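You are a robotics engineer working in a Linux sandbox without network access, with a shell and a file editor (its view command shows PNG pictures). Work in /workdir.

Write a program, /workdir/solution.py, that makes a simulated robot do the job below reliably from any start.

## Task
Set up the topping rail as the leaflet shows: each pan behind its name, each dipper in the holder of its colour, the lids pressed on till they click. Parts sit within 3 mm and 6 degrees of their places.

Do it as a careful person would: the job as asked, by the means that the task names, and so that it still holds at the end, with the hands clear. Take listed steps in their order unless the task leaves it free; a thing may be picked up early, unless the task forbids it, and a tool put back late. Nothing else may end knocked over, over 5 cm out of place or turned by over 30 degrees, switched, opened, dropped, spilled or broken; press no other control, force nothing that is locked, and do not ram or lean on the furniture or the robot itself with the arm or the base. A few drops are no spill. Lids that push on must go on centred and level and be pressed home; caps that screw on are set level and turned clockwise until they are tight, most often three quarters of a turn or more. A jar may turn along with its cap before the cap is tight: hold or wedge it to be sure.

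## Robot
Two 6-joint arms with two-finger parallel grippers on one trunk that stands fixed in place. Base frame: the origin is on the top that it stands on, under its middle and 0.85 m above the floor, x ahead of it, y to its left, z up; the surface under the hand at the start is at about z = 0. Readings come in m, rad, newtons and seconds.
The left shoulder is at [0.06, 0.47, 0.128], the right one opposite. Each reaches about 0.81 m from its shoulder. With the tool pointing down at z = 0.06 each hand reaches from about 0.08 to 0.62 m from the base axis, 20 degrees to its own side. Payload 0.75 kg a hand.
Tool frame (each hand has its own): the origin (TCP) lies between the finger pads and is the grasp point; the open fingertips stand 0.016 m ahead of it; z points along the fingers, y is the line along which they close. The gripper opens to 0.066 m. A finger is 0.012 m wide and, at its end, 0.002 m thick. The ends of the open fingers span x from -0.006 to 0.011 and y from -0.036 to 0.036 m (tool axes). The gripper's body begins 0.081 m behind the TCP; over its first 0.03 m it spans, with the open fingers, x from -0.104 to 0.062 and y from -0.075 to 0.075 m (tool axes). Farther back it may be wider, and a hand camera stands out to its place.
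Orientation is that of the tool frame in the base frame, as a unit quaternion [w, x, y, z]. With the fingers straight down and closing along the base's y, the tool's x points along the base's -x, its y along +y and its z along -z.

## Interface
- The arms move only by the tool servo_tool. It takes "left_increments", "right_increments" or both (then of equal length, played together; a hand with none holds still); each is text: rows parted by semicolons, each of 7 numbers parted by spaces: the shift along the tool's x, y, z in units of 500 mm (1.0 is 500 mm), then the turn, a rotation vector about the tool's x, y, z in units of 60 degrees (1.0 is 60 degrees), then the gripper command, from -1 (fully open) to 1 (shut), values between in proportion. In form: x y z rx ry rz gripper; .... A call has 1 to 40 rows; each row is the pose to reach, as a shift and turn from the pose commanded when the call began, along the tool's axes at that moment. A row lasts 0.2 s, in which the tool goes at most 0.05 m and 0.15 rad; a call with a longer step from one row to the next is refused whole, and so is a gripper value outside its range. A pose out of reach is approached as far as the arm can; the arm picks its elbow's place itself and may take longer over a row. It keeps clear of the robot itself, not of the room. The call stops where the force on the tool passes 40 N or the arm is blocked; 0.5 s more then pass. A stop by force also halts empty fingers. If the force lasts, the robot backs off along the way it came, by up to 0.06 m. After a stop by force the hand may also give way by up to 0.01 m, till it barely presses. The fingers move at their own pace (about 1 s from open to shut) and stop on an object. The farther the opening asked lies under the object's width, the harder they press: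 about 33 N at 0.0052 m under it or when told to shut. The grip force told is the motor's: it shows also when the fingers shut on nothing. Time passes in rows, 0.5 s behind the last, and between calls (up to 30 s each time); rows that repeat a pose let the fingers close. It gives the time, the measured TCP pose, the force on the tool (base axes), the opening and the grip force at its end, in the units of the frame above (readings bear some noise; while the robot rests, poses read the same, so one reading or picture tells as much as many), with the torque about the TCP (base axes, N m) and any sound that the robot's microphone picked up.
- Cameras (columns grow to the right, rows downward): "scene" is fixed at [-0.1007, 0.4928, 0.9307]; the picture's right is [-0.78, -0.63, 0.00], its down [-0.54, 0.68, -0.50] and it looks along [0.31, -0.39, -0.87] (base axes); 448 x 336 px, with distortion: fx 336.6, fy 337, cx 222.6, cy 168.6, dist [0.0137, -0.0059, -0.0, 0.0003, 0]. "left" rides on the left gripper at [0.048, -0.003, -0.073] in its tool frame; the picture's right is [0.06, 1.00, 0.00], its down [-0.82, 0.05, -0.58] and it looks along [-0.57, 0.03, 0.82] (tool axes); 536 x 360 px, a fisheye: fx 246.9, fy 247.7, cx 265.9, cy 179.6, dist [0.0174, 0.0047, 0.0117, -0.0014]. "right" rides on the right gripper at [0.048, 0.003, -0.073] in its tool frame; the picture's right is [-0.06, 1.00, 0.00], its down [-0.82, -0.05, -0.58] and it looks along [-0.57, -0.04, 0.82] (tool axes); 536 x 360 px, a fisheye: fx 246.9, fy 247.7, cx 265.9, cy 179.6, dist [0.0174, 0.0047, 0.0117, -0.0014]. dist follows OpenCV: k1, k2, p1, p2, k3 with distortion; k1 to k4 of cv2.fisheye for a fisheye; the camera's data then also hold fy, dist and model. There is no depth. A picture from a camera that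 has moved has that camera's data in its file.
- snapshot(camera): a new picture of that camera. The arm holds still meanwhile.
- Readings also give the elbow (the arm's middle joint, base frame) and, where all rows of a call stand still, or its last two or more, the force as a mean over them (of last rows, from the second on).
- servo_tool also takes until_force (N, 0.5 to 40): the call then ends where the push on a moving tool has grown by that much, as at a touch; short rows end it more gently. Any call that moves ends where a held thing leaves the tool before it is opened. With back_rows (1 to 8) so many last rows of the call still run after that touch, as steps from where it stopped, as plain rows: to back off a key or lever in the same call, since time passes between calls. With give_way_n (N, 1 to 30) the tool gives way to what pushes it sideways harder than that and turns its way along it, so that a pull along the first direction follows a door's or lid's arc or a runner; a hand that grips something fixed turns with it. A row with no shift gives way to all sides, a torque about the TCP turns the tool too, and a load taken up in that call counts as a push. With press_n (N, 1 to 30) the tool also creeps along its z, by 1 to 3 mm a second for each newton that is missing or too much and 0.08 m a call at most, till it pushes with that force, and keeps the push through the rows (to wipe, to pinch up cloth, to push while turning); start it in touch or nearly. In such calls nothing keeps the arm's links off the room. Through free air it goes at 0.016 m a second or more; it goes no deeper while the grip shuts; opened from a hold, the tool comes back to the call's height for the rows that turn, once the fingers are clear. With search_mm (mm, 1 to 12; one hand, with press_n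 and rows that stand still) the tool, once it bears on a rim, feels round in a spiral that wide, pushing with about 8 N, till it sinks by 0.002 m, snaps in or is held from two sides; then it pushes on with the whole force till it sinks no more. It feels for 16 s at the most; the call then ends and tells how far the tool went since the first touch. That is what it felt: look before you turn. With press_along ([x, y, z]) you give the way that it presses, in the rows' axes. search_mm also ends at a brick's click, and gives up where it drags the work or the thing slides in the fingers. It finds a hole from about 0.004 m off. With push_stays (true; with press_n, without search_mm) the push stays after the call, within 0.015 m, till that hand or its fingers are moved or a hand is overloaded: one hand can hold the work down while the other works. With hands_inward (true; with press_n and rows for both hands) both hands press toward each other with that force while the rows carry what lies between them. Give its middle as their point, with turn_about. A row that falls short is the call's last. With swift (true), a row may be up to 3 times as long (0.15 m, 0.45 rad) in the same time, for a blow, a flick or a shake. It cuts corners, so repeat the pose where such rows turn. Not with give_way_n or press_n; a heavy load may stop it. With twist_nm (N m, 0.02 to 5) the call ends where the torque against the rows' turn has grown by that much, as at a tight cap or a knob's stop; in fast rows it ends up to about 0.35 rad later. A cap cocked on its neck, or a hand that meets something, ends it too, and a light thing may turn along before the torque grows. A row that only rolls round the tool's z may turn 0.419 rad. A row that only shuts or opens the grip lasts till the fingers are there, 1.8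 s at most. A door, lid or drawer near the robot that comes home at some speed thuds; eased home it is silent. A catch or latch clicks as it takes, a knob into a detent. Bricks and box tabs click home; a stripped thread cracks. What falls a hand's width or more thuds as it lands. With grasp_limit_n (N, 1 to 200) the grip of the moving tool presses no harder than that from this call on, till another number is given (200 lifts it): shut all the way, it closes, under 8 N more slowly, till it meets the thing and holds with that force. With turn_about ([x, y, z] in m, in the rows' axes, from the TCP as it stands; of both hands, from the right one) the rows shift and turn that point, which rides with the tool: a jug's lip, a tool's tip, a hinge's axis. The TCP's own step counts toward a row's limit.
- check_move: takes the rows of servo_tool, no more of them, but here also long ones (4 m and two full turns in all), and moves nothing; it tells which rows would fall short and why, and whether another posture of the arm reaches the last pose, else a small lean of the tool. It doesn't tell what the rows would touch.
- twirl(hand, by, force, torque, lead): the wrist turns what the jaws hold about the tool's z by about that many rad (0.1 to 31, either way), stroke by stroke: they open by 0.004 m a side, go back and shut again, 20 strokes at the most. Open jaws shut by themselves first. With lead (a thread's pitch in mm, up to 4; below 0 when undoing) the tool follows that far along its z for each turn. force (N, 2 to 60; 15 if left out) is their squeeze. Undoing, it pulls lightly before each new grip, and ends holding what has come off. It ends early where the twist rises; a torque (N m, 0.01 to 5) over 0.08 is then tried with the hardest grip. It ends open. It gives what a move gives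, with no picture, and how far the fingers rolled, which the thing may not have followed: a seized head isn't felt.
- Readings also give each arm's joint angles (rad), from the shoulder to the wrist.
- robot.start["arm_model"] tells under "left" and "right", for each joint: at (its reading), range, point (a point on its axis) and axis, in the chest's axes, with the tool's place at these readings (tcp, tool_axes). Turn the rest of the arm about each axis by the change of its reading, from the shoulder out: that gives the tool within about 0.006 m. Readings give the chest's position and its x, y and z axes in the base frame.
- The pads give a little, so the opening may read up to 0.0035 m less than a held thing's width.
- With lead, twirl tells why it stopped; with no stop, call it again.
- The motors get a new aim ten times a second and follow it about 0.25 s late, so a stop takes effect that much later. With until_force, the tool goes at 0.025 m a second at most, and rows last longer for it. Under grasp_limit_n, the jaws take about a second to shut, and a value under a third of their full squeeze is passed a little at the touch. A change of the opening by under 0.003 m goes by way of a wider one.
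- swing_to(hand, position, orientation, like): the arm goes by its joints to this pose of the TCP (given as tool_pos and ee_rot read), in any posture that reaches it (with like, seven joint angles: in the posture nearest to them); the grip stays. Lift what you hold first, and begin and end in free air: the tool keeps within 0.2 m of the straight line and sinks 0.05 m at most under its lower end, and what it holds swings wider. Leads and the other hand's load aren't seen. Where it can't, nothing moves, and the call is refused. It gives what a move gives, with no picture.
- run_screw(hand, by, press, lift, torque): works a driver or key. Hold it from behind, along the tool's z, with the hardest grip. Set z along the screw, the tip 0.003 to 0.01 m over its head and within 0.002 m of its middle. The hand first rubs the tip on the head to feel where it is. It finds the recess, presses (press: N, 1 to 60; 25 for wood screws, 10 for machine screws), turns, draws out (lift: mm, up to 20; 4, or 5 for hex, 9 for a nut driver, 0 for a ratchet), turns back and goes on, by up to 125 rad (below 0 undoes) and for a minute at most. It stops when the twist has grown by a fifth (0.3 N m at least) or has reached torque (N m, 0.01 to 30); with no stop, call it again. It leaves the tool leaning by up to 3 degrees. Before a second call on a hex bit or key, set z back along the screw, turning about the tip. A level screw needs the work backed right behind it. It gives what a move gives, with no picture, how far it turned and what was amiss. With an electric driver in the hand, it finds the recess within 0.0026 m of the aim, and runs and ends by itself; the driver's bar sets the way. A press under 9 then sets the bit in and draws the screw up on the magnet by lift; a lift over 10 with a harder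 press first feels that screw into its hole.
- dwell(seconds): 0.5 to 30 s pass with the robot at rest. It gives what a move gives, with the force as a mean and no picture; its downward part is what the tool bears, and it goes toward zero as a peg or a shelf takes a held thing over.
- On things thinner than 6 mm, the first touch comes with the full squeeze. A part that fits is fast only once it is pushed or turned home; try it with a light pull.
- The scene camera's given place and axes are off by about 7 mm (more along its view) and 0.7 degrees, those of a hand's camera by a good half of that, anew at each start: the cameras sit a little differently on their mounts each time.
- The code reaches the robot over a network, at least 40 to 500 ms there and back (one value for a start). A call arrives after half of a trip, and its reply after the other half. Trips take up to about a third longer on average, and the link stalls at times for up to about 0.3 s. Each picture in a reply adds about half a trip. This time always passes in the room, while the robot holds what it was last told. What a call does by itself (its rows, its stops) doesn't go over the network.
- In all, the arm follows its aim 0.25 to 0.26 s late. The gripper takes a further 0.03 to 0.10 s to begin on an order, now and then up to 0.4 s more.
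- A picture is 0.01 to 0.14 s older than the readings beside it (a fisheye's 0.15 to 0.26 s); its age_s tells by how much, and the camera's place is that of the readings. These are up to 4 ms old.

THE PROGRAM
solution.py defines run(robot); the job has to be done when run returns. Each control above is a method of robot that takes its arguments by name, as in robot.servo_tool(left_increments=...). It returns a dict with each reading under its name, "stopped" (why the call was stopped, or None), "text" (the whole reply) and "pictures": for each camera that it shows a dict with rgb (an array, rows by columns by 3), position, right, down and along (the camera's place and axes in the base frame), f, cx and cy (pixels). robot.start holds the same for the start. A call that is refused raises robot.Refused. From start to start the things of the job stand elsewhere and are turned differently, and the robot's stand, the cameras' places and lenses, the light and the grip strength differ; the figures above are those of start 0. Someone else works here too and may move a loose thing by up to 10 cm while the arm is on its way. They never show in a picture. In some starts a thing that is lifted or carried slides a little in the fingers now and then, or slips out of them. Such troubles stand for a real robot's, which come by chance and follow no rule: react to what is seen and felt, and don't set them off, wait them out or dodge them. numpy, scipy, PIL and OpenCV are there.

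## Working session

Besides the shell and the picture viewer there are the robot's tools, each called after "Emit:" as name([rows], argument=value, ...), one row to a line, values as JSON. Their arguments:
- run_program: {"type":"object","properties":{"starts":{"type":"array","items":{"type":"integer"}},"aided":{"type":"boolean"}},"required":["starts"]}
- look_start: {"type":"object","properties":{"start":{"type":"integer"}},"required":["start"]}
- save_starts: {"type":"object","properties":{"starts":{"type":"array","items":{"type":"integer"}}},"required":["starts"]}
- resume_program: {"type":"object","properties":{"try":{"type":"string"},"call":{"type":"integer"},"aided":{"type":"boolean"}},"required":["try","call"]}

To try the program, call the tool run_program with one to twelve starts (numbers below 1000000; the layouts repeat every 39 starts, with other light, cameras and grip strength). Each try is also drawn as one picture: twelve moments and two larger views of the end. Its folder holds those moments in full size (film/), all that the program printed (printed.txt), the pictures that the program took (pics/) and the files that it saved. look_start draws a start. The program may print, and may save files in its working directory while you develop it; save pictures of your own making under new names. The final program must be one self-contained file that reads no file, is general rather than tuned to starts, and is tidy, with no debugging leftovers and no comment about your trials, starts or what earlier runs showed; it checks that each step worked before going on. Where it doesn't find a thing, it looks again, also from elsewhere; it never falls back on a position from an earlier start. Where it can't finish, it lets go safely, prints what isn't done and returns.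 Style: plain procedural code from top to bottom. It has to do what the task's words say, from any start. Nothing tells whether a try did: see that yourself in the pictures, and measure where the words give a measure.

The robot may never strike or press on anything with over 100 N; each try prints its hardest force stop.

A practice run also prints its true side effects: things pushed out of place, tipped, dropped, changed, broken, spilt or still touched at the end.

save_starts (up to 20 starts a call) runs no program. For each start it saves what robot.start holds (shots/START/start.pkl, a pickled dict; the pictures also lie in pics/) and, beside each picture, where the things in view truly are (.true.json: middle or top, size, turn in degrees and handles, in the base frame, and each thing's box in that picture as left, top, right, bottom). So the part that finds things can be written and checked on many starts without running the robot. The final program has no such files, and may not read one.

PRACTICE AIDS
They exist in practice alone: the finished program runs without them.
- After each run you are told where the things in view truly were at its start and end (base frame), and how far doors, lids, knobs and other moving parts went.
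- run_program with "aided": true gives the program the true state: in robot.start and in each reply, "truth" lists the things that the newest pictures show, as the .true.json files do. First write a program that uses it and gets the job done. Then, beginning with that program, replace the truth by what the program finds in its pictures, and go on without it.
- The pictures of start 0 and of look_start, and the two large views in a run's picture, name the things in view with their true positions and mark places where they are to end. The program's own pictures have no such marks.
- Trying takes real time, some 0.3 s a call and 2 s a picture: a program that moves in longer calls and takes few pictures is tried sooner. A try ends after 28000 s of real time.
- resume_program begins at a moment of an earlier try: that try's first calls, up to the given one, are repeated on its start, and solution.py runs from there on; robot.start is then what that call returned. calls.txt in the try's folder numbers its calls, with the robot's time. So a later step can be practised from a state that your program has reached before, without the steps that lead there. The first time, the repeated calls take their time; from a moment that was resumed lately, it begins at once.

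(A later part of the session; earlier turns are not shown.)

Emit:
run_program(starts=[167,168,169,170,171,172,173,174,175,176,177,193])

```text
start 167: the program ran to its end; ended at 1357 s after 619 calls; force stops 0; side effects: none; picture: runs/025_start167/film.png
truly, at the start (base frame, m): topping rail middle [0.327, 0.036, 0.043], turned 99.0 degrees; tapioca pan middle [0.455, 0.272, 0.033], turned -90.0 degrees; dipper middle [0.287, -0.162, 0.064], turned -90.0 degrees; mango jelly pan middle [0.306, 0.418, 0.033], turned -94.0 degrees; dipper middle [0.349, -0.162, 0.064], turned -90.0 degrees; red bean pan middle [0.46, 0.402, 0.033], turned -91.0 degrees; dipper middle [0.225, -0.162, 0.064], turned -90.0 degrees; ice pack middle [0.096, 0.101, 0.011], turned -21.0 degrees; support bar middle [0.275, -0.22, 0.013], turned -90.0 degrees; ice pack middle [0.263, 0.284, 0.017], turned -92.0 degrees; support bar middle [0.145, -0.081, 0.007], turned 21.0 degrees; pan lid middle [0.433, -0.215, 0.02], turned -90.0 degrees; pan lid middle [0.433, -0.337, 0.02], turned -90.0 degrees; pan lid middle [0.275, -0.345, 0.02], turned -90.0 degrees; right topping tray middle [0.345, -0.265, 0.005], turned -90.0 degrees; left topping tray middle [0.378, 0.345, 0.005], turned -92.0 degrees
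truly, at the end (base frame, m): topping rail middle [0.327, 0.036, 0.043], turned 99.0 degrees; tapioca pan middle [0.314, -0.057, 0.062], turned -81.0 degrees; dipper middle [0.398, -0.044, 0.08], turned 99.0 degrees; mango jelly pan middle [0.298, 0.031, 0.062], turned -81.0 degrees; dipper middle [0.383, 0.044, 0.08], turned 99.0 degrees; red bean pan middle [0.284, 0.118, 0.062], turned -81.0 degrees; dipper middle [0.369, 0.133, 0.08], turned 99.0 degrees; ice pack middle [0.289, 0.096, 0.017], turned 98.0 degrees; support bar middle [0.292, 0.075, 0.078], turned -81.0 degrees; ice pack middle [0.309, -0.03, 0.017], turned 98.0 degrees; support bar middle [0.306, -0.013, 0.078], turned 99.0 degrees; pan lid middle [0.284, 0.118, 0.096], turned -81.0 degrees; pan lid middle [0.314, -0.057, 0.096], turned -81.0 degrees; pan lid middle [0.298, 0.031, 0.096], turned 99.0 degrees; left topping tray middle [0.378, 0.345, 0.005], turned -92.0 degrees; right topping tray middle [0.345, -0.265, 0.005], turned -90.0 degrees
truly, parts that move: middle bench drawer slides from 0 (shut) to 340 (open) mm: 0 at the start, 0 to 0 on the way, 0 at the end; coffee scale power key slides from 0 (shut) to 2 (open) mm: -0 at the start, -0 to -0 on the way, -0 at the end; coffee scale tare key slides from 0 (shut) to 2 (open) mm: -0 at the start, -0 to -0 on the way, -0 at the end
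The rail is set up.

start 168: the program ran to its end; ended at 1403 s after 568 calls; force stops 0; side effects: none; picture: runs/025_start168/film.png
truly, at the start (base frame, m): topping rail middle [0.335, -0.061, 0.043], turned -95.0 degrees; tapioca pan middle [0.377, 0.193, 0.033], turned -112.0 degrees; dipper middle [0.292, -0.295, 0.064], turned -90.0 degrees; mango jelly pan middle [0.292, 0.384, 0.033], turned -116.0 degrees; dipper middle [0.354, -0.296, 0.064], turned -90.0 degrees; red bean pan middle [0.43, 0.312, 0.033], turned -113.0 degrees; dipper middle [0.23, -0.295, 0.064], turned -90.0 degrees; ice pack middle [0.274, 0.245, 0.017], turned -114.0 degrees; support bar middle [0.132, -0.215, 0.007], turned -149.0 degrees; ice pack middle [0.202, 0.277, 0.017], turned -114.0 degrees; support bar middle [0.454, -0.558, 0.007], turned 74.0 degrees; pan lid middle [0.437, -0.349, 0.02], turned -90.0 degrees; pan lid middle [0.437, -0.471, 0.02], turned -90.0 degrees; pan lid middle [0.279, -0.478, 0.02], turned -90.0 degrees; left topping tray middle [0.332, 0.29, 0.005], turned -114.0 degrees; right topping tray middle [0.349, -0.399, 0.005], turned -90.0 degrees
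truly, at the end (base frame, m): topping rail middle [0.335, -0.061, 0.043], turned -95.0 degrees; tapioca pan middle [0.37, 0.027, 0.062], turned -94.0 degrees; dipper middle [0.284, 0.033, 0.08], turned -95.0 degrees; mango jelly pan middle [0.362, -0.064, 0.062], turned 85.0 degrees; dipper middle [0.277, -0.056, 0.08], turned -95.0 degrees; red bean pan middle [0.355, -0.154, 0.062], turned 85.0 degrees; dipper middle [0.269, -0.147, 0.08], turned -95.0 degrees; support bar middle [0.359, -0.108, 0.078], turned 85.0 degrees; support bar middle [0.367, -0.019, 0.078], turned 85.0 degrees; pan lid middle [0.37, 0.027, 0.096], turned -95.0 degrees; pan lid middle [0.355, -0.154, 0.096], turned 85.0 degrees; pan lid middle [0.362, -0.064, 0.096], turned 85.0 degrees; right topping tray middle [0.349, -0.399, 0.005], turned -90.0 degrees; left topping tray middle [0.332, 0.29, 0.005], turned -114.0 degrees; water pitcher lid middle [0.616, 0.488, 0.288], turned -111.0 degrees; water pitcher middle [0.599, 0.494, 0.15], turned -111.0 degrees
truly, parts that move: middle bench drawer slides from 0 (shut) to 340 (open) mm: 0 at the start, 0 to 0 on the way, 0 at the end; coffee scale tare key slides from 0 (shut) to 2 (open) mm: -0 at the start, -0 to -0 on the way, -0 at the end; pocket scale tare key slides from 0 (shut) to 2 (open) mm: -0 at the start, -0 to -0 on the way, -0 at the end
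The rail is set up.

start 169: the program ran to its end; ended at 1257 s after 576 calls; force stops 0; side effects: none; picture: runs/025_start169/film.png
truly, at the start (base frame, m): topping rail middle [0.334, -0.054, 0.043], turned -91.0 degrees; tapioca pan middle [0.418, 0.199, 0.033], turned -96.0 degrees; dipper middle [0.299, -0.282, 0.064], turned -89.0 degrees; mango jelly pan middle [0.282, 0.358, 0.033], turned -100.0 degrees; dipper middle [0.361, -0.281, 0.064], turned -89.0 degrees; red bean pan middle [0.435, 0.327, 0.033], turned -97.0 degrees; dipper middle [0.237, -0.283, 0.064], turned -89.0 degrees; ice pack middle [0.125, 0.038, 0.011], turned -119.0 degrees; support bar middle [0.288, -0.34, 0.013], turned -89.0 degrees; ice pack middle [0.154, 0.259, 0.015], turned -105.0 degrees; support bar middle [0.13, -0.291, 0.007], turned 3.0 degrees; pan lid middle [0.446, -0.333, 0.02], turned -89.0 degrees; pan lid middle [0.448, -0.455, 0.02], turned -89.0 degrees; pan lid middle [0.301, -0.476, 0.02], turned 77.0 degrees; left topping tray middle [0.348, 0.278, 0.005], turned -98.0 degrees; right topping tray middle [0.359, -0.384, 0.005], turned -89.0 degrees
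truly, at the end (base frame, m): topping rail middle [0.334, -0.055, 0.043], turned -91.0 degrees; tapioca pan middle [0.362, 0.034, 0.062], turned -91.0 degrees; dipper middle [0.279, 0.038, 0.08], turned -92.0 degrees; mango jelly pan middle [0.362, -0.055, 0.062], turned 89.0 degrees; dipper middle [0.276, -0.053, 0.08], turned -91.0 degrees; red bean pan middle [0.359, -0.144, 0.062], turned 89.0 degrees; dipper middle [0.272, -0.143, 0.08], turned -91.0 degrees; support bar middle [0.363, -0.01, 0.078], turned -91.0 degrees; support bar middle [0.36, -0.1, 0.078], turned -91.0 degrees; pan lid middle [0.359, -0.144, 0.096], turned 89.0 degrees; pan lid middle [0.362, 0.034, 0.096], turned 90.0 degrees; pan lid middle [0.362, -0.055, 0.096], turned -91.0 degrees; right topping tray middle [0.359, -0.384, 0.005], turned -89.0 degrees; left topping tray middle [0.348, 0.278, 0.005], turned -98.0 degrees; water pitcher lid middle [0.616, 0.488, 0.288], turned -111.0 degrees; water pitcher middle [0.599, 0.494, 0.15], turned -111.0 degrees
truly, parts that move: middle bench drawer slides from 0 (shut) to 340 (open) mm: 0 at the start, 0 to 0 on the way, 0 at the end; coffee scale tare key slides from 0 (shut) to 2 (open) mm: -0 at the start, -0 to -0 on the way, -0 at the end; pocket scale tare key slides from 0 (shut) to 2 (open) mm: -0 at the start, -0 to -0 on the way, -0 at the end
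The rail is set up.

start 170: the program ran to its end; ended at 1476 s after 588 calls; force stops 0; side effects: none; picture: runs/025_start170/film.png
truly, at the start (base frame, m): topping rail middle [0.387, -0.057, 0.043], turned -93.0 degrees; tapioca pan middle [0.394, 0.194, 0.033], turned -99.0 degrees; dipper middle [0.301, -0.277, 0.064], turned -90.0 degrees; mango jelly pan middle [0.268, 0.36, 0.033], turned -103.0 degrees; dipper middle [0.363, -0.277, 0.064], turned -90.0 degrees; red bean pan middle [0.409, 0.311, 0.033], turned 163.0 degrees; dipper middle [0.239, -0.277, 0.064], turned -90.0 degrees; ice pack middle [0.116, -0.001, 0.011], turned 64.0 degrees; support bar middle [0.289, -0.335, 0.013], turned -90.0 degrees; ice pack middle [0.265, 0.235, 0.017], turned 33.0 degrees; support bar middle [0.124, -0.155, 0.007], turned -4.0 degrees; pan lid middle [0.456, -0.337, 0.02], turned 5.0 degrees; pan lid middle [0.447, -0.452, 0.02], turned -90.0 degrees; pan lid middle [0.289, -0.46, 0.02], turned -90.0 degrees; left topping tray middle [0.329, 0.277, 0.005], turned -101.0 degrees; topping rail leaflet middle [0.632, -0.054, 0.133], turned -91.0 degrees
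truly, at the end (base frame, m): topping rail middle [0.387, -0.057, 0.043], turned -93.0 degrees; tapioca pan middle [0.42, 0.031, 0.062], turned -94.0 degrees; dipper middle [0.333, 0.035, 0.08], turned -94.0 degrees; mango jelly pan middle [0.413, -0.058, 0.062], turned 87.0 degrees; dipper middle [0.328, -0.054, 0.08], turned -93.0 degrees; red bean pan middle [0.408, -0.149, 0.062], turned 86.0 degrees; dipper middle [0.323, -0.142, 0.08], turned -93.0 degrees; support bar middle [0.417, -0.013, 0.078], turned -93.0 degrees; support bar middle [0.411, -0.104, 0.078], turned 87.0 degrees; pan lid middle [0.408, -0.149, 0.096], turned -94.0 degrees; pan lid middle [0.42, 0.031, 0.096], turned 86.0 degrees; pan lid middle [0.413, -0.058, 0.096], turned 87.0 degrees; right topping tray middle [0.359, -0.38, 0.005], turned -90.0 degrees; left topping tray middle [0.329, 0.277, 0.005], turned -101.0 degrees; water pitcher middle [0.599, 0.494, 0.15], turned -111.0 degrees; coffee scale tare key middle [0.667, -0.586, 0.117], slid to -0.0 (shut 0.0, open 0.002)
truly, parts that move: coffee scale tare key slides from 0 (shut) to 2 (open) mm: -0 at the start, -0 to -0 on the way, -0 at the end; pocket scale tare key slides from 0 (shut) to 2 (open) mm: -0 at the start, -0 to -0 on the way, -0 at the end; middle bench drawer slides from 0 (shut) to 340 (open) mm: 0 at the start, 0 to 0 on the way, 0 at the end
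The rail is set up.

start 171: the program ran to its end; ended at 1792 s after 800 calls; force stops 0; side effects: none; picture: runs/025_start171/film.png
truly, at the start (base frame, m): topping rail middle [0.346, 0.037, 0.043], turned -89.0 degrees; tapioca pan middle [0.435, 0.335, 0.033], turned -76.0 degrees; dipper middle [0.293, -0.193, 0.064], turned -88.0 degrees; mango jelly pan middle [0.254, 0.439, 0.033], turned -80.0 degrees; dipper middle [0.355, -0.191, 0.064], turned -88.0 degrees; red bean pan middle [0.407, 0.462, 0.033], turned -77.0 degrees; dipper middle [0.231, -0.195, 0.064], turned -88.0 degrees; ice pack middle [0.251, 0.29, 0.017], turned -77.0 degrees; support bar middle [0.135, -0.047, 0.007], turned -139.0 degrees; ice pack middle [0.144, 0.103, 0.011], turned 97.0 degrees; support bar middle [0.128, -0.18, 0.007], turned -26.0 degrees; pan lid middle [0.441, -0.242, 0.02], turned -88.0 degrees; pan lid middle [0.436, -0.373, 0.02], turned -66.0 degrees; pan lid middle [0.287, -0.376, 0.02], turned -88.0 degrees; right topping tray middle [0.354, -0.294, 0.005], turned -88.0 degrees; left topping tray middle [0.342, 0.386, 0.005], turned -78.0 degrees
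truly, at the end (base frame, m): topping rail middle [0.346, 0.037, 0.043], turned -89.0 degrees; tapioca pan middle [0.373, 0.127, 0.062], turned 91.0 degrees; dipper middle [0.285, 0.123, 0.08], turned -89.0 degrees; mango jelly pan middle [0.373, 0.036, 0.062], turned 91.0 degrees; dipper middle [0.288, 0.035, 0.08], turned -89.0 degrees; red bean pan middle [0.375, -0.054, 0.062], turned 91.0 degrees; dipper middle [0.289, -0.054, 0.08], turned -89.0 degrees; ice pack middle [0.373, 0.099, 0.017], turned -89.0 degrees; support bar middle [0.372, 0.083, 0.078], turned 91.0 degrees; ice pack middle [0.376, -0.028, 0.017], turned -89.0 degrees; support bar middle [0.376, -0.008, 0.078], turned 91.0 degrees; pan lid middle [0.373, 0.036, 0.096], turned -89.0 degrees; pan lid middle [0.373, 0.127, 0.096], turned 91.0 degrees; pan lid middle [0.375, -0.054, 0.096], turned 92.0 degrees; left topping tray middle [0.342, 0.386, 0.005], turned -78.0 degrees; right topping tray middle [0.354, -0.294, 0.005], turned -88.0 degrees
truly, parts that move: middle bench drawer slides from 0 (shut) to 340 (open) mm: 0 at the start, 0 to 0 on the way, 0 at the end; coffee scale power key slides from 0 (shut) to 2 (open) mm: -0 at the start, -0 to -0 on the way, -0 at the end; coffee scale tare key slides from 0 (shut) to 2 (open) mm: -0 at the start, -0 to -0 on the way, -0 at the end; pocket scale tare key slides from 0 (shut) to 2 (open) mm: -0 at the start, -0 to -0 on the way, -0 at the end
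Trying again, as the pack isn't where it was.
Trying again, as the right arm was stopped: stopped in row 10 (right hand): the held thing left the tool; the commanded pose is now the measured one.
Trying again, as the dipper can't be set in with this grip.
The rail is set up.

start 172: the program ran to its end; ended at 1280 s after 590 calls; force stops 0; side effects: none; picture: runs/025_start172/film.png
truly, at the start (base frame, m): topping rail middle [0.29, -0.118, 0.043], turned -92.0 degrees; tapioca pan middle [0.351, 0.135, 0.033], turned -85.0 degrees; dipper middle [0.265, -0.35, 0.064], turned -91.0 degrees; mango jelly pan middle [0.189, 0.266, 0.033], turned -89.0 degrees; dipper middle [0.327, -0.35, 0.064], turned -91.0 degrees; red bean pan middle [0.344, 0.264, 0.033], turned -86.0 degrees; dipper middle [0.203, -0.349, 0.064], turned -91.0 degrees; ice pack middle [0.177, 0.124, 0.017], turned -55.0 degrees; support bar middle [0.094, -0.272, 0.007], turned 135.0 degrees; ice pack middle [0.093, -0.052, 0.011], turned 90.0 degrees; support bar middle [0.438, -0.235, 0.007], turned 35.0 degrees; pan lid middle [0.41, -0.404, 0.02], turned -91.0 degrees; pan lid middle [0.409, -0.526, 0.02], turned -91.0 degrees; pan lid middle [0.261, -0.515, 0.02], turned -79.0 degrees; water pitcher lid middle [0.566, 0.438, 0.288], turned -111.0 degrees; water pitcher middle [0.549, 0.444, 0.15], turned -111.0 degrees
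truly, at the end (base frame, m): topping rail middle [0.29, -0.118, 0.043], turned -92.0 degrees; tapioca pan middle [0.322, -0.029, 0.062], turned -92.0 degrees; dipper middle [0.235, -0.027, 0.08], turned -93.0 degrees; mango jelly pan middle [0.318, -0.12, 0.062], turned 87.0 degrees; dipper middle [0.232, -0.116, 0.08], turned -92.0 degrees; red bean pan middle [0.315, -0.21, 0.062], turned 88.0 degrees; dipper middle [0.231, -0.206, 0.08], turned -92.0 degrees; support bar middle [0.319, -0.074, 0.078], turned -92.0 degrees; support bar middle [0.316, -0.164, 0.078], turned -92.0 degrees; pan lid middle [0.318, -0.12, 0.096], turned 87.0 degrees; pan lid middle [0.322, -0.029, 0.096], turned -92.0 degrees; pan lid middle [0.315, -0.21, 0.096], turned 88.0 degrees; right topping tray middle [0.322, -0.453, 0.005], turned -91.0 degrees; water pitcher lid middle [0.566, 0.438, 0.288], turned -111.0 degrees; water pitcher middle [0.549, 0.444, 0.15], turned -111.0 degrees; left topping tray middle [0.268, 0.2, 0.005], turned -87.0 degrees
truly, parts that move: pocket scale tare key slides from 0 (shut) to 2 (open) mm: -0 at the start, -0 to -0 on the way, -0 at the end; pocket scale power key slides from 0 (shut) to 2 (open) mm: -0 at the start, -0 to -0 on the way, -0 at the end; coffee scale tare key slides from 0 (shut) to 2 (open) mm: -0 at the start, -0 to -0 on the way, -0 at the end; middle bench drawer slides from 0 (shut) to 340 (open) mm: 0 at the start, 0 to 0 on the way, 0 at the end
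The rail is set up.

start 173: the program ran to its end; ended at 1688 s after 670 calls; force stops 0; side effects: none; picture: runs/025_start173/film.png
truly, at the start (base frame, m): topping rail middle [0.323, 0.035, 0.043], turned -89.0 degrees; tapioca pan middle [0.401, 0.269, 0.033], turned -108.0 degrees; dipper middle [0.313, -0.193, 0.064], turned -90.0 degrees; mango jelly pan middle [0.248, 0.446, 0.033], turned -98.0 degrees; dipper middle [0.375, -0.193, 0.064], turned -90.0 degrees; red bean pan middle [0.4, 0.418, 0.033], turned -95.0 degrees; dipper middle [0.251, -0.193, 0.064], turned -90.0 degrees; ice pack middle [0.132, 0.068, 0.011], turned 127.0 degrees; support bar middle [0.103, -0.128, 0.007], turned -88.0 degrees; ice pack middle [0.195, 0.316, 0.017], turned -96.0 degrees; support bar middle [0.278, -0.277, 0.013], turned -75.0 degrees; pan lid middle [0.459, -0.246, 0.02], turned -90.0 degrees; pan lid middle [0.459, -0.368, 0.02], turned -90.0 degrees; pan lid middle [0.32, -0.381, 0.02], turned 86.0 degrees; right topping tray middle [0.371, -0.296, 0.005], turned -90.0 degrees; left topping tray middle [0.314, 0.368, 0.005], turned -96.0 degrees
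truly, at the end (base frame, m): topping rail middle [0.323, 0.035, 0.043], turned -89.0 degrees; tapioca pan middle [0.35, 0.123, 0.062], turned 91.0 degrees; dipper middle [0.264, 0.122, 0.08], turned -90.0 degrees; mango jelly pan middle [0.351, 0.034, 0.062], turned 91.0 degrees; dipper middle [0.265, 0.034, 0.08], turned -89.0 degrees; red bean pan middle [0.351, -0.056, 0.062], turned -89.0 degrees; dipper middle [0.267, -0.056, 0.08], turned -90.0 degrees; ice pack middle [0.352, -0.03, 0.017], turned -88.0 degrees; support bar middle [0.35, 0.079, 0.078], turned 91.0 degrees; support bar middle [0.352, -0.01, 0.078], turned -89.0 degrees; pan lid middle [0.351, 0.034, 0.096], turned -89.0 degrees; pan lid middle [0.351, -0.056, 0.096], turned -89.0 degrees; pan lid middle [0.35, 0.123, 0.096], turned 90.0 degrees; left topping tray middle [0.314, 0.368, 0.005], turned -96.0 degrees; right topping tray middle [0.371, -0.296, 0.005], turned -90.0 degrees; water pitcher lid middle [0.616, 0.588, 0.288], turned -111.0 degrees
truly, parts that move: middle bench drawer slides from 0 (shut) to 340 (open) mm: 0 at the start, 0 to 0 on the way, 0 at the end; coffee scale tare key slides from 0 (shut) to 2 (open) mm: -0 at the start, -0 to -0 on the way, -0 at the end; coffee scale power key slides from 0 (shut) to 2 (open) mm: -0 at the start, -0 to -0 on the way, -0 at the end; pocket scale tare key slides from 0 (shut) to 2 (open) mm: -0 at the start, -0 to -0 on the way, -0 at the end
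Trying again, as the left arm was stopped: stopped in row 9 (left hand): the held thing left the tool; the commanded pose is now the measured one.
Trying again, as the right hand bears on something.
The rail is set up.

start 174: the program ran to its end; ended at 1640 s after 715 calls; force stops 0; side effects: none; picture: runs/025_start174/film.png
truly, at the start (base frame, m): topping rail middle [0.353, 0.03, 0.043], turned -90.0 degrees; tapioca pan middle [0.415, 0.28, 0.033], turned -88.0 degrees; dipper middle [0.283, -0.191, 0.064], turned -84.0 degrees; mango jelly pan middle [0.26, 0.421, 0.033], turned -92.0 degrees; dipper middle [0.344, -0.184, 0.064], turned -84.0 degrees; red bean pan middle [0.415, 0.41, 0.033], turned -89.0 degrees; dipper middle [0.221, -0.198, 0.064], turned -84.0 degrees; ice pack middle [0.149, 0.082, 0.011], turned 140.0 degrees; support bar middle [0.107, -0.065, 0.007], turned -91.0 degrees; ice pack middle [0.222, 0.286, 0.017], turned -90.0 degrees; support bar middle [0.282, -0.291, 0.013], turned -84.0 degrees; pan lid middle [0.434, -0.227, 0.02], turned -84.0 degrees; pan lid middle [0.447, -0.348, 0.02], turned -84.0 degrees; pan lid middle [0.291, -0.374, 0.02], turned -84.0 degrees; right topping tray middle [0.352, -0.287, 0.005], turned -84.0 degrees; left topping tray middle [0.335, 0.351, 0.005], turned -90.0 degrees
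truly, at the end (base frame, m): topping rail middle [0.353, 0.03, 0.043], turned -90.0 degrees; tapioca pan middle [0.382, 0.119, 0.062], turned 89.0 degrees; dipper middle [0.296, 0.119, 0.08], turned -90.0 degrees; mango jelly pan middle [0.381, 0.028, 0.062], turned -90.0 degrees; dipper middle [0.295, 0.029, 0.08], turned -89.0 degrees; red bean pan middle [0.381, -0.061, 0.062], turned -90.0 degrees; dipper middle [0.295, -0.061, 0.08], turned -90.0 degrees; support bar middle [0.381, 0.074, 0.078], turned 90.0 degrees; support bar middle [0.38, -0.016, 0.078], turned 90.0 degrees; pan lid middle [0.381, 0.028, 0.096], turned -90.0 degrees; pan lid middle [0.381, -0.061, 0.096], turned 90.0 degrees; pan lid middle [0.382, 0.119, 0.096], turned -91.0 degrees; left topping tray middle [0.335, 0.351, 0.005], turned -90.0 degrees; right topping tray middle [0.352, -0.287, 0.005], turned -84.0 degrees; water pitcher middle [0.599, 0.594, 0.15], turned -111.0 degrees; coffee scale tare key middle [0.668, -0.486, 0.117], slid to -0.0 (shut 0.0, open 0.002)
truly, parts that move: middle bench drawer slides from 0 (shut) to 340 (open) mm: 0 at the start, 0 to 0 on the way, 0 at the end; coffee scale tare key slides from 0 (shut) to 2 (open) mm: -0 at the start, -0 to -0 on the way, -0 at the end; coffee scale power key slides from 0 (shut) to 2 (open) mm: -0 at the start, -0 to -0 on the way, -0 at the end
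Trying again, as something was moved.
The rail is set up.

start 175: the program ran to its end; ended at 1602 s after 691 calls; force stops 0; side effects: none; picture: runs/025_start175/film.png
truly, at the start (base frame, m): topping rail middle [0.324, 0.013, 0.043], turned 178.0 degrees; tapioca pan middle [0.44, 0.265, 0.033], turned -89.0 degrees; dipper middle [0.271, -0.183, 0.064], turned -102.0 degrees; mango jelly pan middle [0.286, 0.407, 0.033], turned -93.0 degrees; dipper middle [0.331, -0.196, 0.064], turned -102.0 degrees; red bean pan middle [0.441, 0.395, 0.033], turned -90.0 degrees; dipper middle [0.21, -0.171, 0.064], turned -102.0 degrees; ice pack middle [0.325, 0.271, 0.017], turned -91.0 degrees; support bar middle [0.614, -0.222, 0.007], turned 30.0 degrees; ice pack middle [0.072, 0.159, 0.011], turned -77.0 degrees; support bar middle [0.217, -0.271, 0.013], turned 64.0 degrees; pan lid middle [0.402, -0.266, 0.02], turned -102.0 degrees; pan lid middle [0.377, -0.385, 0.02], turned -102.0 degrees; pan lid middle [0.221, -0.36, 0.02], turned -102.0 degrees; right topping tray middle [0.306, -0.296, 0.005], turned -102.0 degrees; left topping tray middle [0.36, 0.336, 0.005], turned -91.0 degrees
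truly, at the end (base frame, m): topping rail middle [0.324, 0.013, 0.043], turned 178.0 degrees; tapioca pan middle [0.413, -0.018, 0.062], turned 178.0 degrees; dipper middle [0.416, 0.068, 0.08], turned 179.0 degrees; mango jelly pan middle [0.323, -0.016, 0.062], turned 178.0 degrees; dipper middle [0.325, 0.071, 0.08], turned 179.0 degrees; red bean pan middle [0.232, -0.012, 0.062], turned 178.0 degrees; dipper middle [0.235, 0.074, 0.08], turned -180.0 degrees; ice pack middle [0.258, -0.013, 0.017], turned 178.0 degrees; support bar middle [0.278, -0.012, 0.078], turned 178.0 degrees; ice pack middle [0.383, -0.016, 0.017], turned 178.0 degrees; support bar middle [0.368, -0.016, 0.078], turned -2.0 degrees; pan lid middle [0.232, -0.012, 0.096], turned -2.0 degrees; pan lid middle [0.323, -0.016, 0.096], turned -1.0 degrees; pan lid middle [0.413, -0.018, 0.096], turned 178.0 degrees; left topping tray middle [0.36, 0.336, 0.005], turned -91.0 degrees; right topping tray middle [0.306, -0.296, 0.005], turned -102.0 degrees
truly, parts that move: middle bench drawer slides from 0 (shut) to 340 (open) mm: 0 at the start, 0 to 0 on the way, 0 at the end; coffee scale tare key slides from 0 (shut) to 2 (open) mm: -0 at the start, -0 to -0 on the way, -0 at the end; coffee scale power key slides from 0 (shut) to 2 (open) mm: -0 at the start, -0 to -0 on the way, -0 at the end; pocket scale tare key slides from 0 (shut) to 2 (open) mm: -0 at the start, -0 to -0 on the way, -0 at the end
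Trying again, as the pack isn't where it was.
Trying again, as the rail isn't where it was.
Trying again, as the dipper can't be set in with this grip.
The rail is set up.

start 176: the program ran to its end; ended at 1293 s after 606 calls; force stops 0; side effects: none; picture: runs/025_start176/film.png
truly, at the start (base frame, m): topping rail middle [0.34, 0.04, 0.043], turned -90.0 degrees; tapioca pan middle [0.398, 0.295, 0.033], turned -111.0 degrees; dipper middle [0.251, -0.227, 0.064], turned -75.0 degrees; mango jelly pan middle [0.262, 0.454, 0.033], turned -103.0 degrees; dipper middle [0.311, -0.211, 0.064], turned -75.0 degrees; red bean pan middle [0.413, 0.416, 0.033], turned -100.0 degrees; dipper middle [0.183, -0.233, 0.064], turned -18.0 degrees; ice pack middle [0.523, -0.005, 0.011], turned -87.0 degrees; support bar middle [0.118, -0.064, 0.007], turned -83.0 degrees; ice pack middle [0.118, 0.15, 0.011], turned -168.0 degrees; support bar middle [0.25, -0.307, 0.013], turned 149.0 degrees; pan lid middle [0.406, -0.241, 0.02], turned -75.0 degrees; pan lid middle [0.437, -0.359, 0.02], turned -75.0 degrees; pan lid middle [0.287, -0.407, 0.02], turned -75.0 degrees; right topping tray middle [0.334, -0.312, 0.005], turned -75.0 degrees; left topping tray middle [0.323, 0.372, 0.005], turned -101.0 degrees
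truly, at the end (base frame, m): topping rail middle [0.34, 0.04, 0.043], turned -90.0 degrees; tapioca pan middle [0.368, 0.131, 0.062], turned 90.0 degrees; dipper middle [0.282, 0.13, 0.08], turned -90.0 degrees; mango jelly pan middle [0.367, 0.039, 0.062], turned 90.0 degrees; dipper middle [0.283, 0.041, 0.08], turned -90.0 degrees; red bean pan middle [0.367, -0.052, 0.062], turned -90.0 degrees; dipper middle [0.282, -0.05, 0.08], turned -90.0 degrees; ice pack middle [0.369, -0.025, 0.017], turned -89.0 degrees; support bar middle [0.369, 0.085, 0.078], turned 0.0 degrees; ice pack middle [0.368, 0.102, 0.017], turned -90.0 degrees; support bar middle [0.368, -0.006, 0.078], turned 90.0 degrees; pan lid middle [0.367, 0.039, 0.096], turned -90.0 degrees; pan lid middle [0.368, 0.131, 0.096], turned 90.0 degrees; pan lid middle [0.367, -0.052, 0.096], turned 90.0 degrees; left topping tray middle [0.323, 0.372, 0.005], turned -101.0 degrees; right topping tray middle [0.334, -0.312, 0.005], turned -75.0 degrees
truly, parts that move: middle bench drawer slides from 0 (shut) to 340 (open) mm: 0 at the start, 0 to 0 on the way, 0 at the end; coffee scale tare key slides from 0 (shut) to 2 (open) mm: -0 at the start, -0 to -0 on the way, -0 at the end; coffee scale power key slides from 0 (shut) to 2 (open) mm: -0 at the start, -0 to -0 on the way, -0 at the end
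Trying again, as the left arm was stopped: stopped in row 8 (left hand): the held thing left the tool; the commanded pose is now the measured one.
The rail is set up.

start 177: the program ran to its end; ended at 1356 s after 618 calls; force stops 0; side effects: none; picture: runs/025_start177/film.png
truly, at the start (base frame, m): topping rail middle [0.325, 0.048, 0.043], turned -92.0 degrees; tapioca pan middle [0.41, 0.275, 0.033], turned -94.0 degrees; dipper middle [0.286, -0.184, 0.064], turned -90.0 degrees; mango jelly pan middle [0.277, 0.444, 0.033], turned 17.0 degrees; dipper middle [0.348, -0.183, 0.064], turned -90.0 degrees; red bean pan middle [0.411, 0.408, 0.033], turned 77.0 degrees; dipper middle [0.224, -0.184, 0.064], turned -90.0 degrees; ice pack middle [0.284, 0.307, 0.017], turned -96.0 degrees; support bar middle [0.491, 0.046, 0.007], turned -160.0 degrees; ice pack middle [0.148, -0.036, 0.011], turned 52.0 degrees; support bar middle [0.113, -0.212, 0.007], turned 169.0 degrees; pan lid middle [0.433, -0.236, 0.02], turned -90.0 degrees; pan lid middle [0.433, -0.358, 0.02], turned -90.0 degrees; pan lid middle [0.258, -0.348, 0.02], turned 37.0 degrees; right topping tray middle [0.345, -0.286, 0.005], turned -90.0 degrees; left topping tray middle [0.326, 0.368, 0.005], turned -96.0 degrees
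truly, at the end (base frame, m): topping rail middle [0.325, 0.048, 0.043], turned -92.0 degrees; tapioca pan middle [0.356, 0.136, 0.062], turned 88.0 degrees; dipper middle [0.269, 0.14, 0.08], turned -92.0 degrees; mango jelly pan middle [0.351, 0.046, 0.062], turned 87.0 degrees; dipper middle [0.268, 0.051, 0.08], turned -92.0 degrees; red bean pan middle [0.348, -0.044, 0.062], turned -92.0 degrees; dipper middle [0.262, -0.039, 0.08], turned -91.0 degrees; ice pack middle [0.355, 0.108, 0.017], turned -93.0 degrees; support bar middle [0.354, 0.092, 0.078], turned 88.0 degrees; ice pack middle [0.35, -0.018, 0.017], turned -93.0 degrees; support bar middle [0.35, 0.002, 0.078], turned -92.0 degrees; pan lid middle [0.351, 0.046, 0.096], turned -93.0 degrees; pan lid middle [0.356, 0.136, 0.096], turned 88.0 degrees; pan lid middle [0.348, -0.044, 0.096], turned -92.0 degrees; left topping tray middle [0.326, 0.368, 0.005], turned -96.0 degrees; right topping tray middle [0.345, -0.286, 0.005], turned -90.0 degrees
truly, parts that move: middle bench drawer slides from 0 (shut) to 340 (open) mm: 0 at the start, 0 to 0 on the way, 0 at the end; pocket scale tare key slides from 0 (shut) to 2 (open) mm: -0 at the start, -0 to -0 on the way, -0 at the end; coffee scale power key slides from 0 (shut) to 2 (open) mm: -0 at the start, -0 to -0 on the way, -0 at the end; coffee scale tare key slides from 0 (shut) to 2 (open) mm: -0 at the start, -0 to -0 on the way, -0 at the end
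The rail is set up.

start 193: the program ran to its end; ended at 1488 s after 589 calls; force stops 0; side effects: none; picture: runs/025_start193/film.png
truly, at the start (base frame, m): topping rail middle [0.293, -0.065, 0.043], turned -85.0 degrees; tapioca pan middle [0.361, 0.183, 0.033], turned -85.0 degrees; dipper middle [0.24, -0.268, 0.064], turned -89.0 degrees; mango jelly pan middle [0.213, 0.325, 0.033], turned 148.0 degrees; dipper middle [0.302, -0.267, 0.064], turned -89.0 degrees; red bean pan middle [0.355, 0.313, 0.033], turned -86.0 degrees; dipper middle [0.178, -0.27, 0.064], turned -89.0 degrees; ice pack middle [0.246, 0.182, 0.017], turned -87.0 degrees; support bar middle [0.449, -0.073, 0.007], turned 11.0 degrees; ice pack middle [0.022, -0.146, 0.011], turned -108.0 degrees; support bar middle [0.107, -0.302, 0.007], turned -8.0 degrees; pan lid middle [0.387, -0.318, 0.02], turned -89.0 degrees; pan lid middle [0.39, -0.44, 0.02], turned -89.0 degrees; pan lid middle [0.232, -0.451, 0.02], turned -89.0 degrees; water pitcher lid middle [0.566, 0.488, 0.288], turned -111.0 degrees; water pitcher middle [0.549, 0.494, 0.15], turned -111.0 degrees
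truly, at the end (base frame, m): topping rail middle [0.293, -0.065, 0.043], turned -85.0 degrees; tapioca pan middle [0.311, 0.026, 0.062], turned -84.0 degrees; dipper middle [0.228, 0.019, 0.08], turned -84.0 degrees; mango jelly pan middle [0.321, -0.064, 0.062], turned -85.0 degrees; dipper middle [0.235, -0.072, 0.08], turned -84.0 degrees; red bean pan middle [0.331, -0.153, 0.062], turned 95.0 degrees; dipper middle [0.244, -0.161, 0.08], turned -84.0 degrees; support bar middle [0.325, -0.108, 0.078], turned -85.0 degrees; ice pack middle [0.327, -0.127, 0.017], turned -84.0 degrees; support bar middle [0.317, -0.018, 0.078], turned -85.0 degrees; pan lid middle [0.321, -0.064, 0.096], turned 96.0 degrees; pan lid middle [0.311, 0.026, 0.096], turned 96.0 degrees; pan lid middle [0.331, -0.153, 0.096], turned 95.0 degrees; right topping tray middle [0.301, -0.37, 0.005], turned -89.0 degrees; water pitcher lid middle [0.566, 0.488, 0.288], turned -111.0 degrees; water pitcher middle [0.549, 0.494, 0.15], turned -111.0 degrees
truly, parts that move: coffee scale tare key slides from 0 (shut) to 2 (open) mm: -0 at the start, -0 to -0 on the way, -0 at the end; pocket scale power key slides from 0 (shut) to 2 (open) mm: -0 at the start, -0 to -0 on the way, -0 at the end; pocket scale tare key slides from 0 (shut) to 2 (open) mm: -0 at the start, -0 to -0 on the way, -0 at the end; middle bench drawer slides from 0 (shut) to 340 (open) mm: 0 at the start, 0 to 0 on the way, 0 at the end
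The rail is set up.
```

```bash
cd /workdir && cp solution.py final_v2.py && ls runs/025_start176 runs/025_start176/film && cat runs/025_start176/printed.txt && cat pz.py && head -5 runs/025_start176/calls.txt
```

```text
runs/025_start176:
calls.txt
film
film.png
pics
printed.txt
solution.py

runs/025_start176/film:
00_0s.png
01_50s.png
02_91s.png
03_140s.png
04_234s.png
05_325s.png
06_405s.png
07_563s.png
08_774s.png
09_957s.png
10_1122s.png
11_1293s.png
Trying again, as the left arm was stopped: stopped in row 8 (left hand): the held thing left the tool; the commanded pose is now the measured one.
The rail is set up.
from lib import *
import json
def pics(run):
    F=sorted([f for f in glob.glob(f'runs/{run}/pics/*.png') if '/000_' not in f],key=lambda f:int(f.split('/')[-1].split('_')[0]))
    C=[l.split() for l in open(f'runs/{run}/calls.txt') if 'snapshot' in l]
    return list(zip(C[::-1],F[::-1]))[::-1]
if __name__=='__main__':
    run=sys.argv[1];P=pics(run)
    if sys.argv[2]=='list':
        o=[]
        for c,f in P:
            if not int(sys.argv[3])<=int(c[0])<=int(sys.argv[4]): continue
            d=json.load(open(f[:-3]+'json'));h='left' if 'left' in f else 'right'
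            T=pose(d['position'],np.c_[d['right'],d['down'],d['along']])@inverse(MOUNT[h])
            o.append('%s%s(%d,%d,%d)'%(c[0],h[0],*(T[:3,3]*1e3)))
        print(' '.join(o))
    else:
        ims=[]
        for c,f in P:
            if c[0] in sys.argv[2:]:
                im=np.uint8((cv2.imread(f)/255.)**.7*255);cv2.putText(im,c[0],(3,14),0,.5,(0,255,255),1);ims.append(im)
        cv2.imwrite('v/a.png',mont(ims,min(3,len(ims))))
1 4.2 s servo_tool
2 8.8 s servo_tool
3 12.1 s servo_tool
4 12.2 s snapshot
5 16.0 s servo_tool
```

View /workdir/runs/025_start176/film.png

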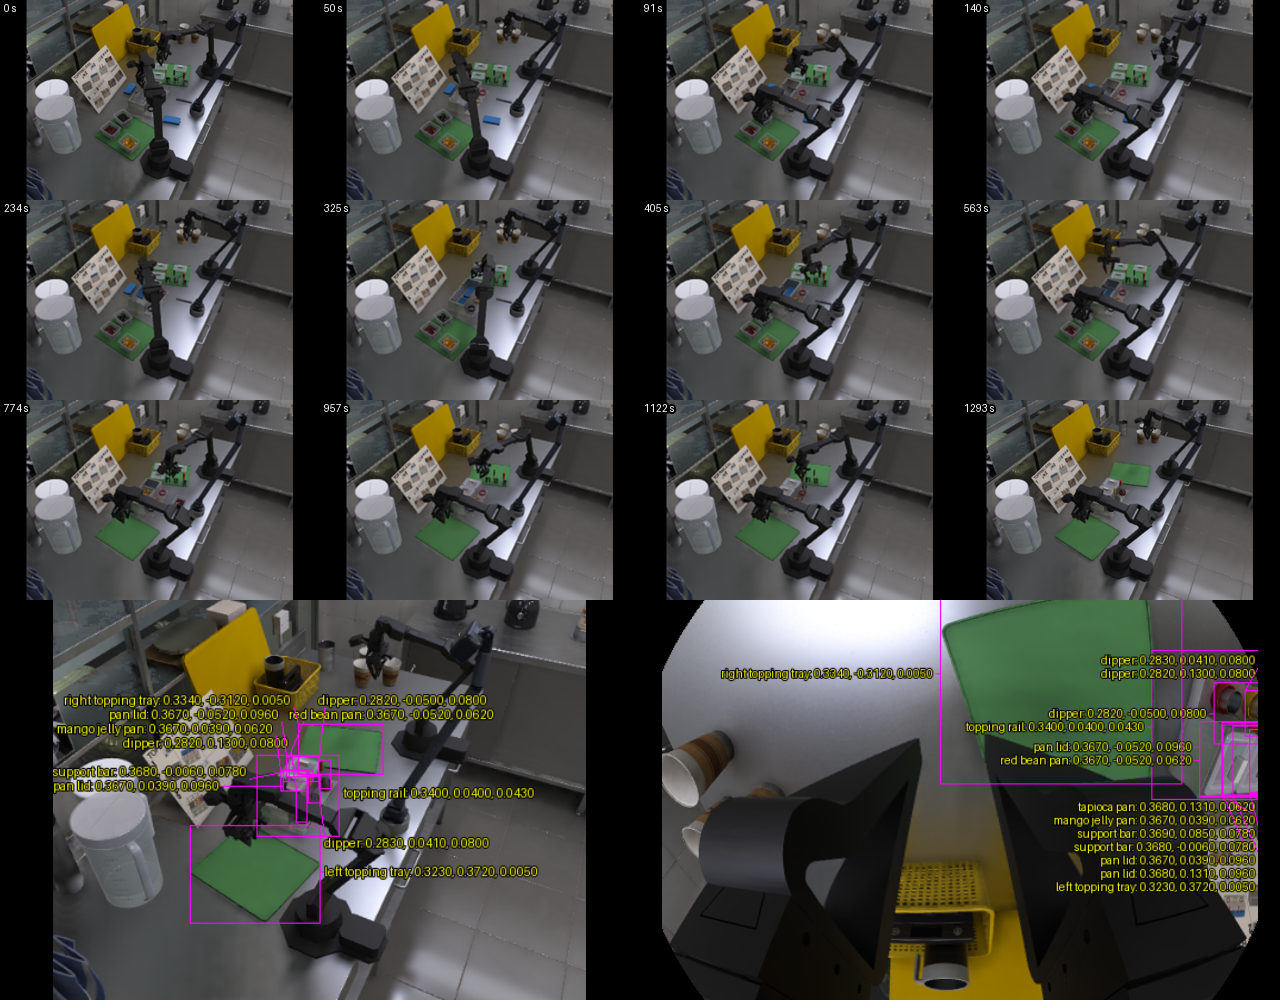

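```bash
cd /workdir && grep -n -i "stop\|left the" runs/025_start176/calls.txt | head; python pz.py 025_start176 list 150 330
```

```text
151l(118,-55,73) 154l(120,-54,45) 156l(122,-55,18) 165r(187,-49,228) 167r(73,-133,214) 169r(221,-111,194) 171r(166,-116,211) 174r(150,-4,171) 176r(102,-118,180) 178r(209,-83,177) 180r(150,-5,181) 187l(121,-35,76) 189l(123,-35,50) 191l(123,-34,20) 194l(124,-34,75) 197l(366,92,125) 203l(367,91,110) 205l(366,91,109) 209l(366,92,143) 211l(342,130,228) 214l(348,90,234) 217l(345,88,193) 224r(246,-311,80) 227r(247,-313,54) 229r(247,-312,26) 232r(247,-312,82) 236r(364,-10,129) 240r(364,-13,110) 244r(362,-12,140) 248r(378,-35,201) 251r(334,-49,224) 254r(376,-44,188) 260l(397,297,113) 263l(398,298,86) 265l(398,298,59) 268l(401,297,117) 271l(363,137,159) 276l(364,138,98) 279l(365,138,99) 283l(365,139,138) 285l(409,142,181) 288l(311,129,187) 291l(360,101,165) 296l(262,455,112) 299l(263,456,89) 301l(262,455,61) 304l(264,455,117) 307l(360,45,161) 311l(365,47,99) 315l(364,48,139) 317l(337,56,160) 319l(368,102,186) 322l(339,71,176) 326l(411,417,109) 330l(413,417,88)
```

```bash
cd /workdir && python pz.py 025_start176 151 154 156 187 189 191 194 211 214
```

```text
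(no output)
```

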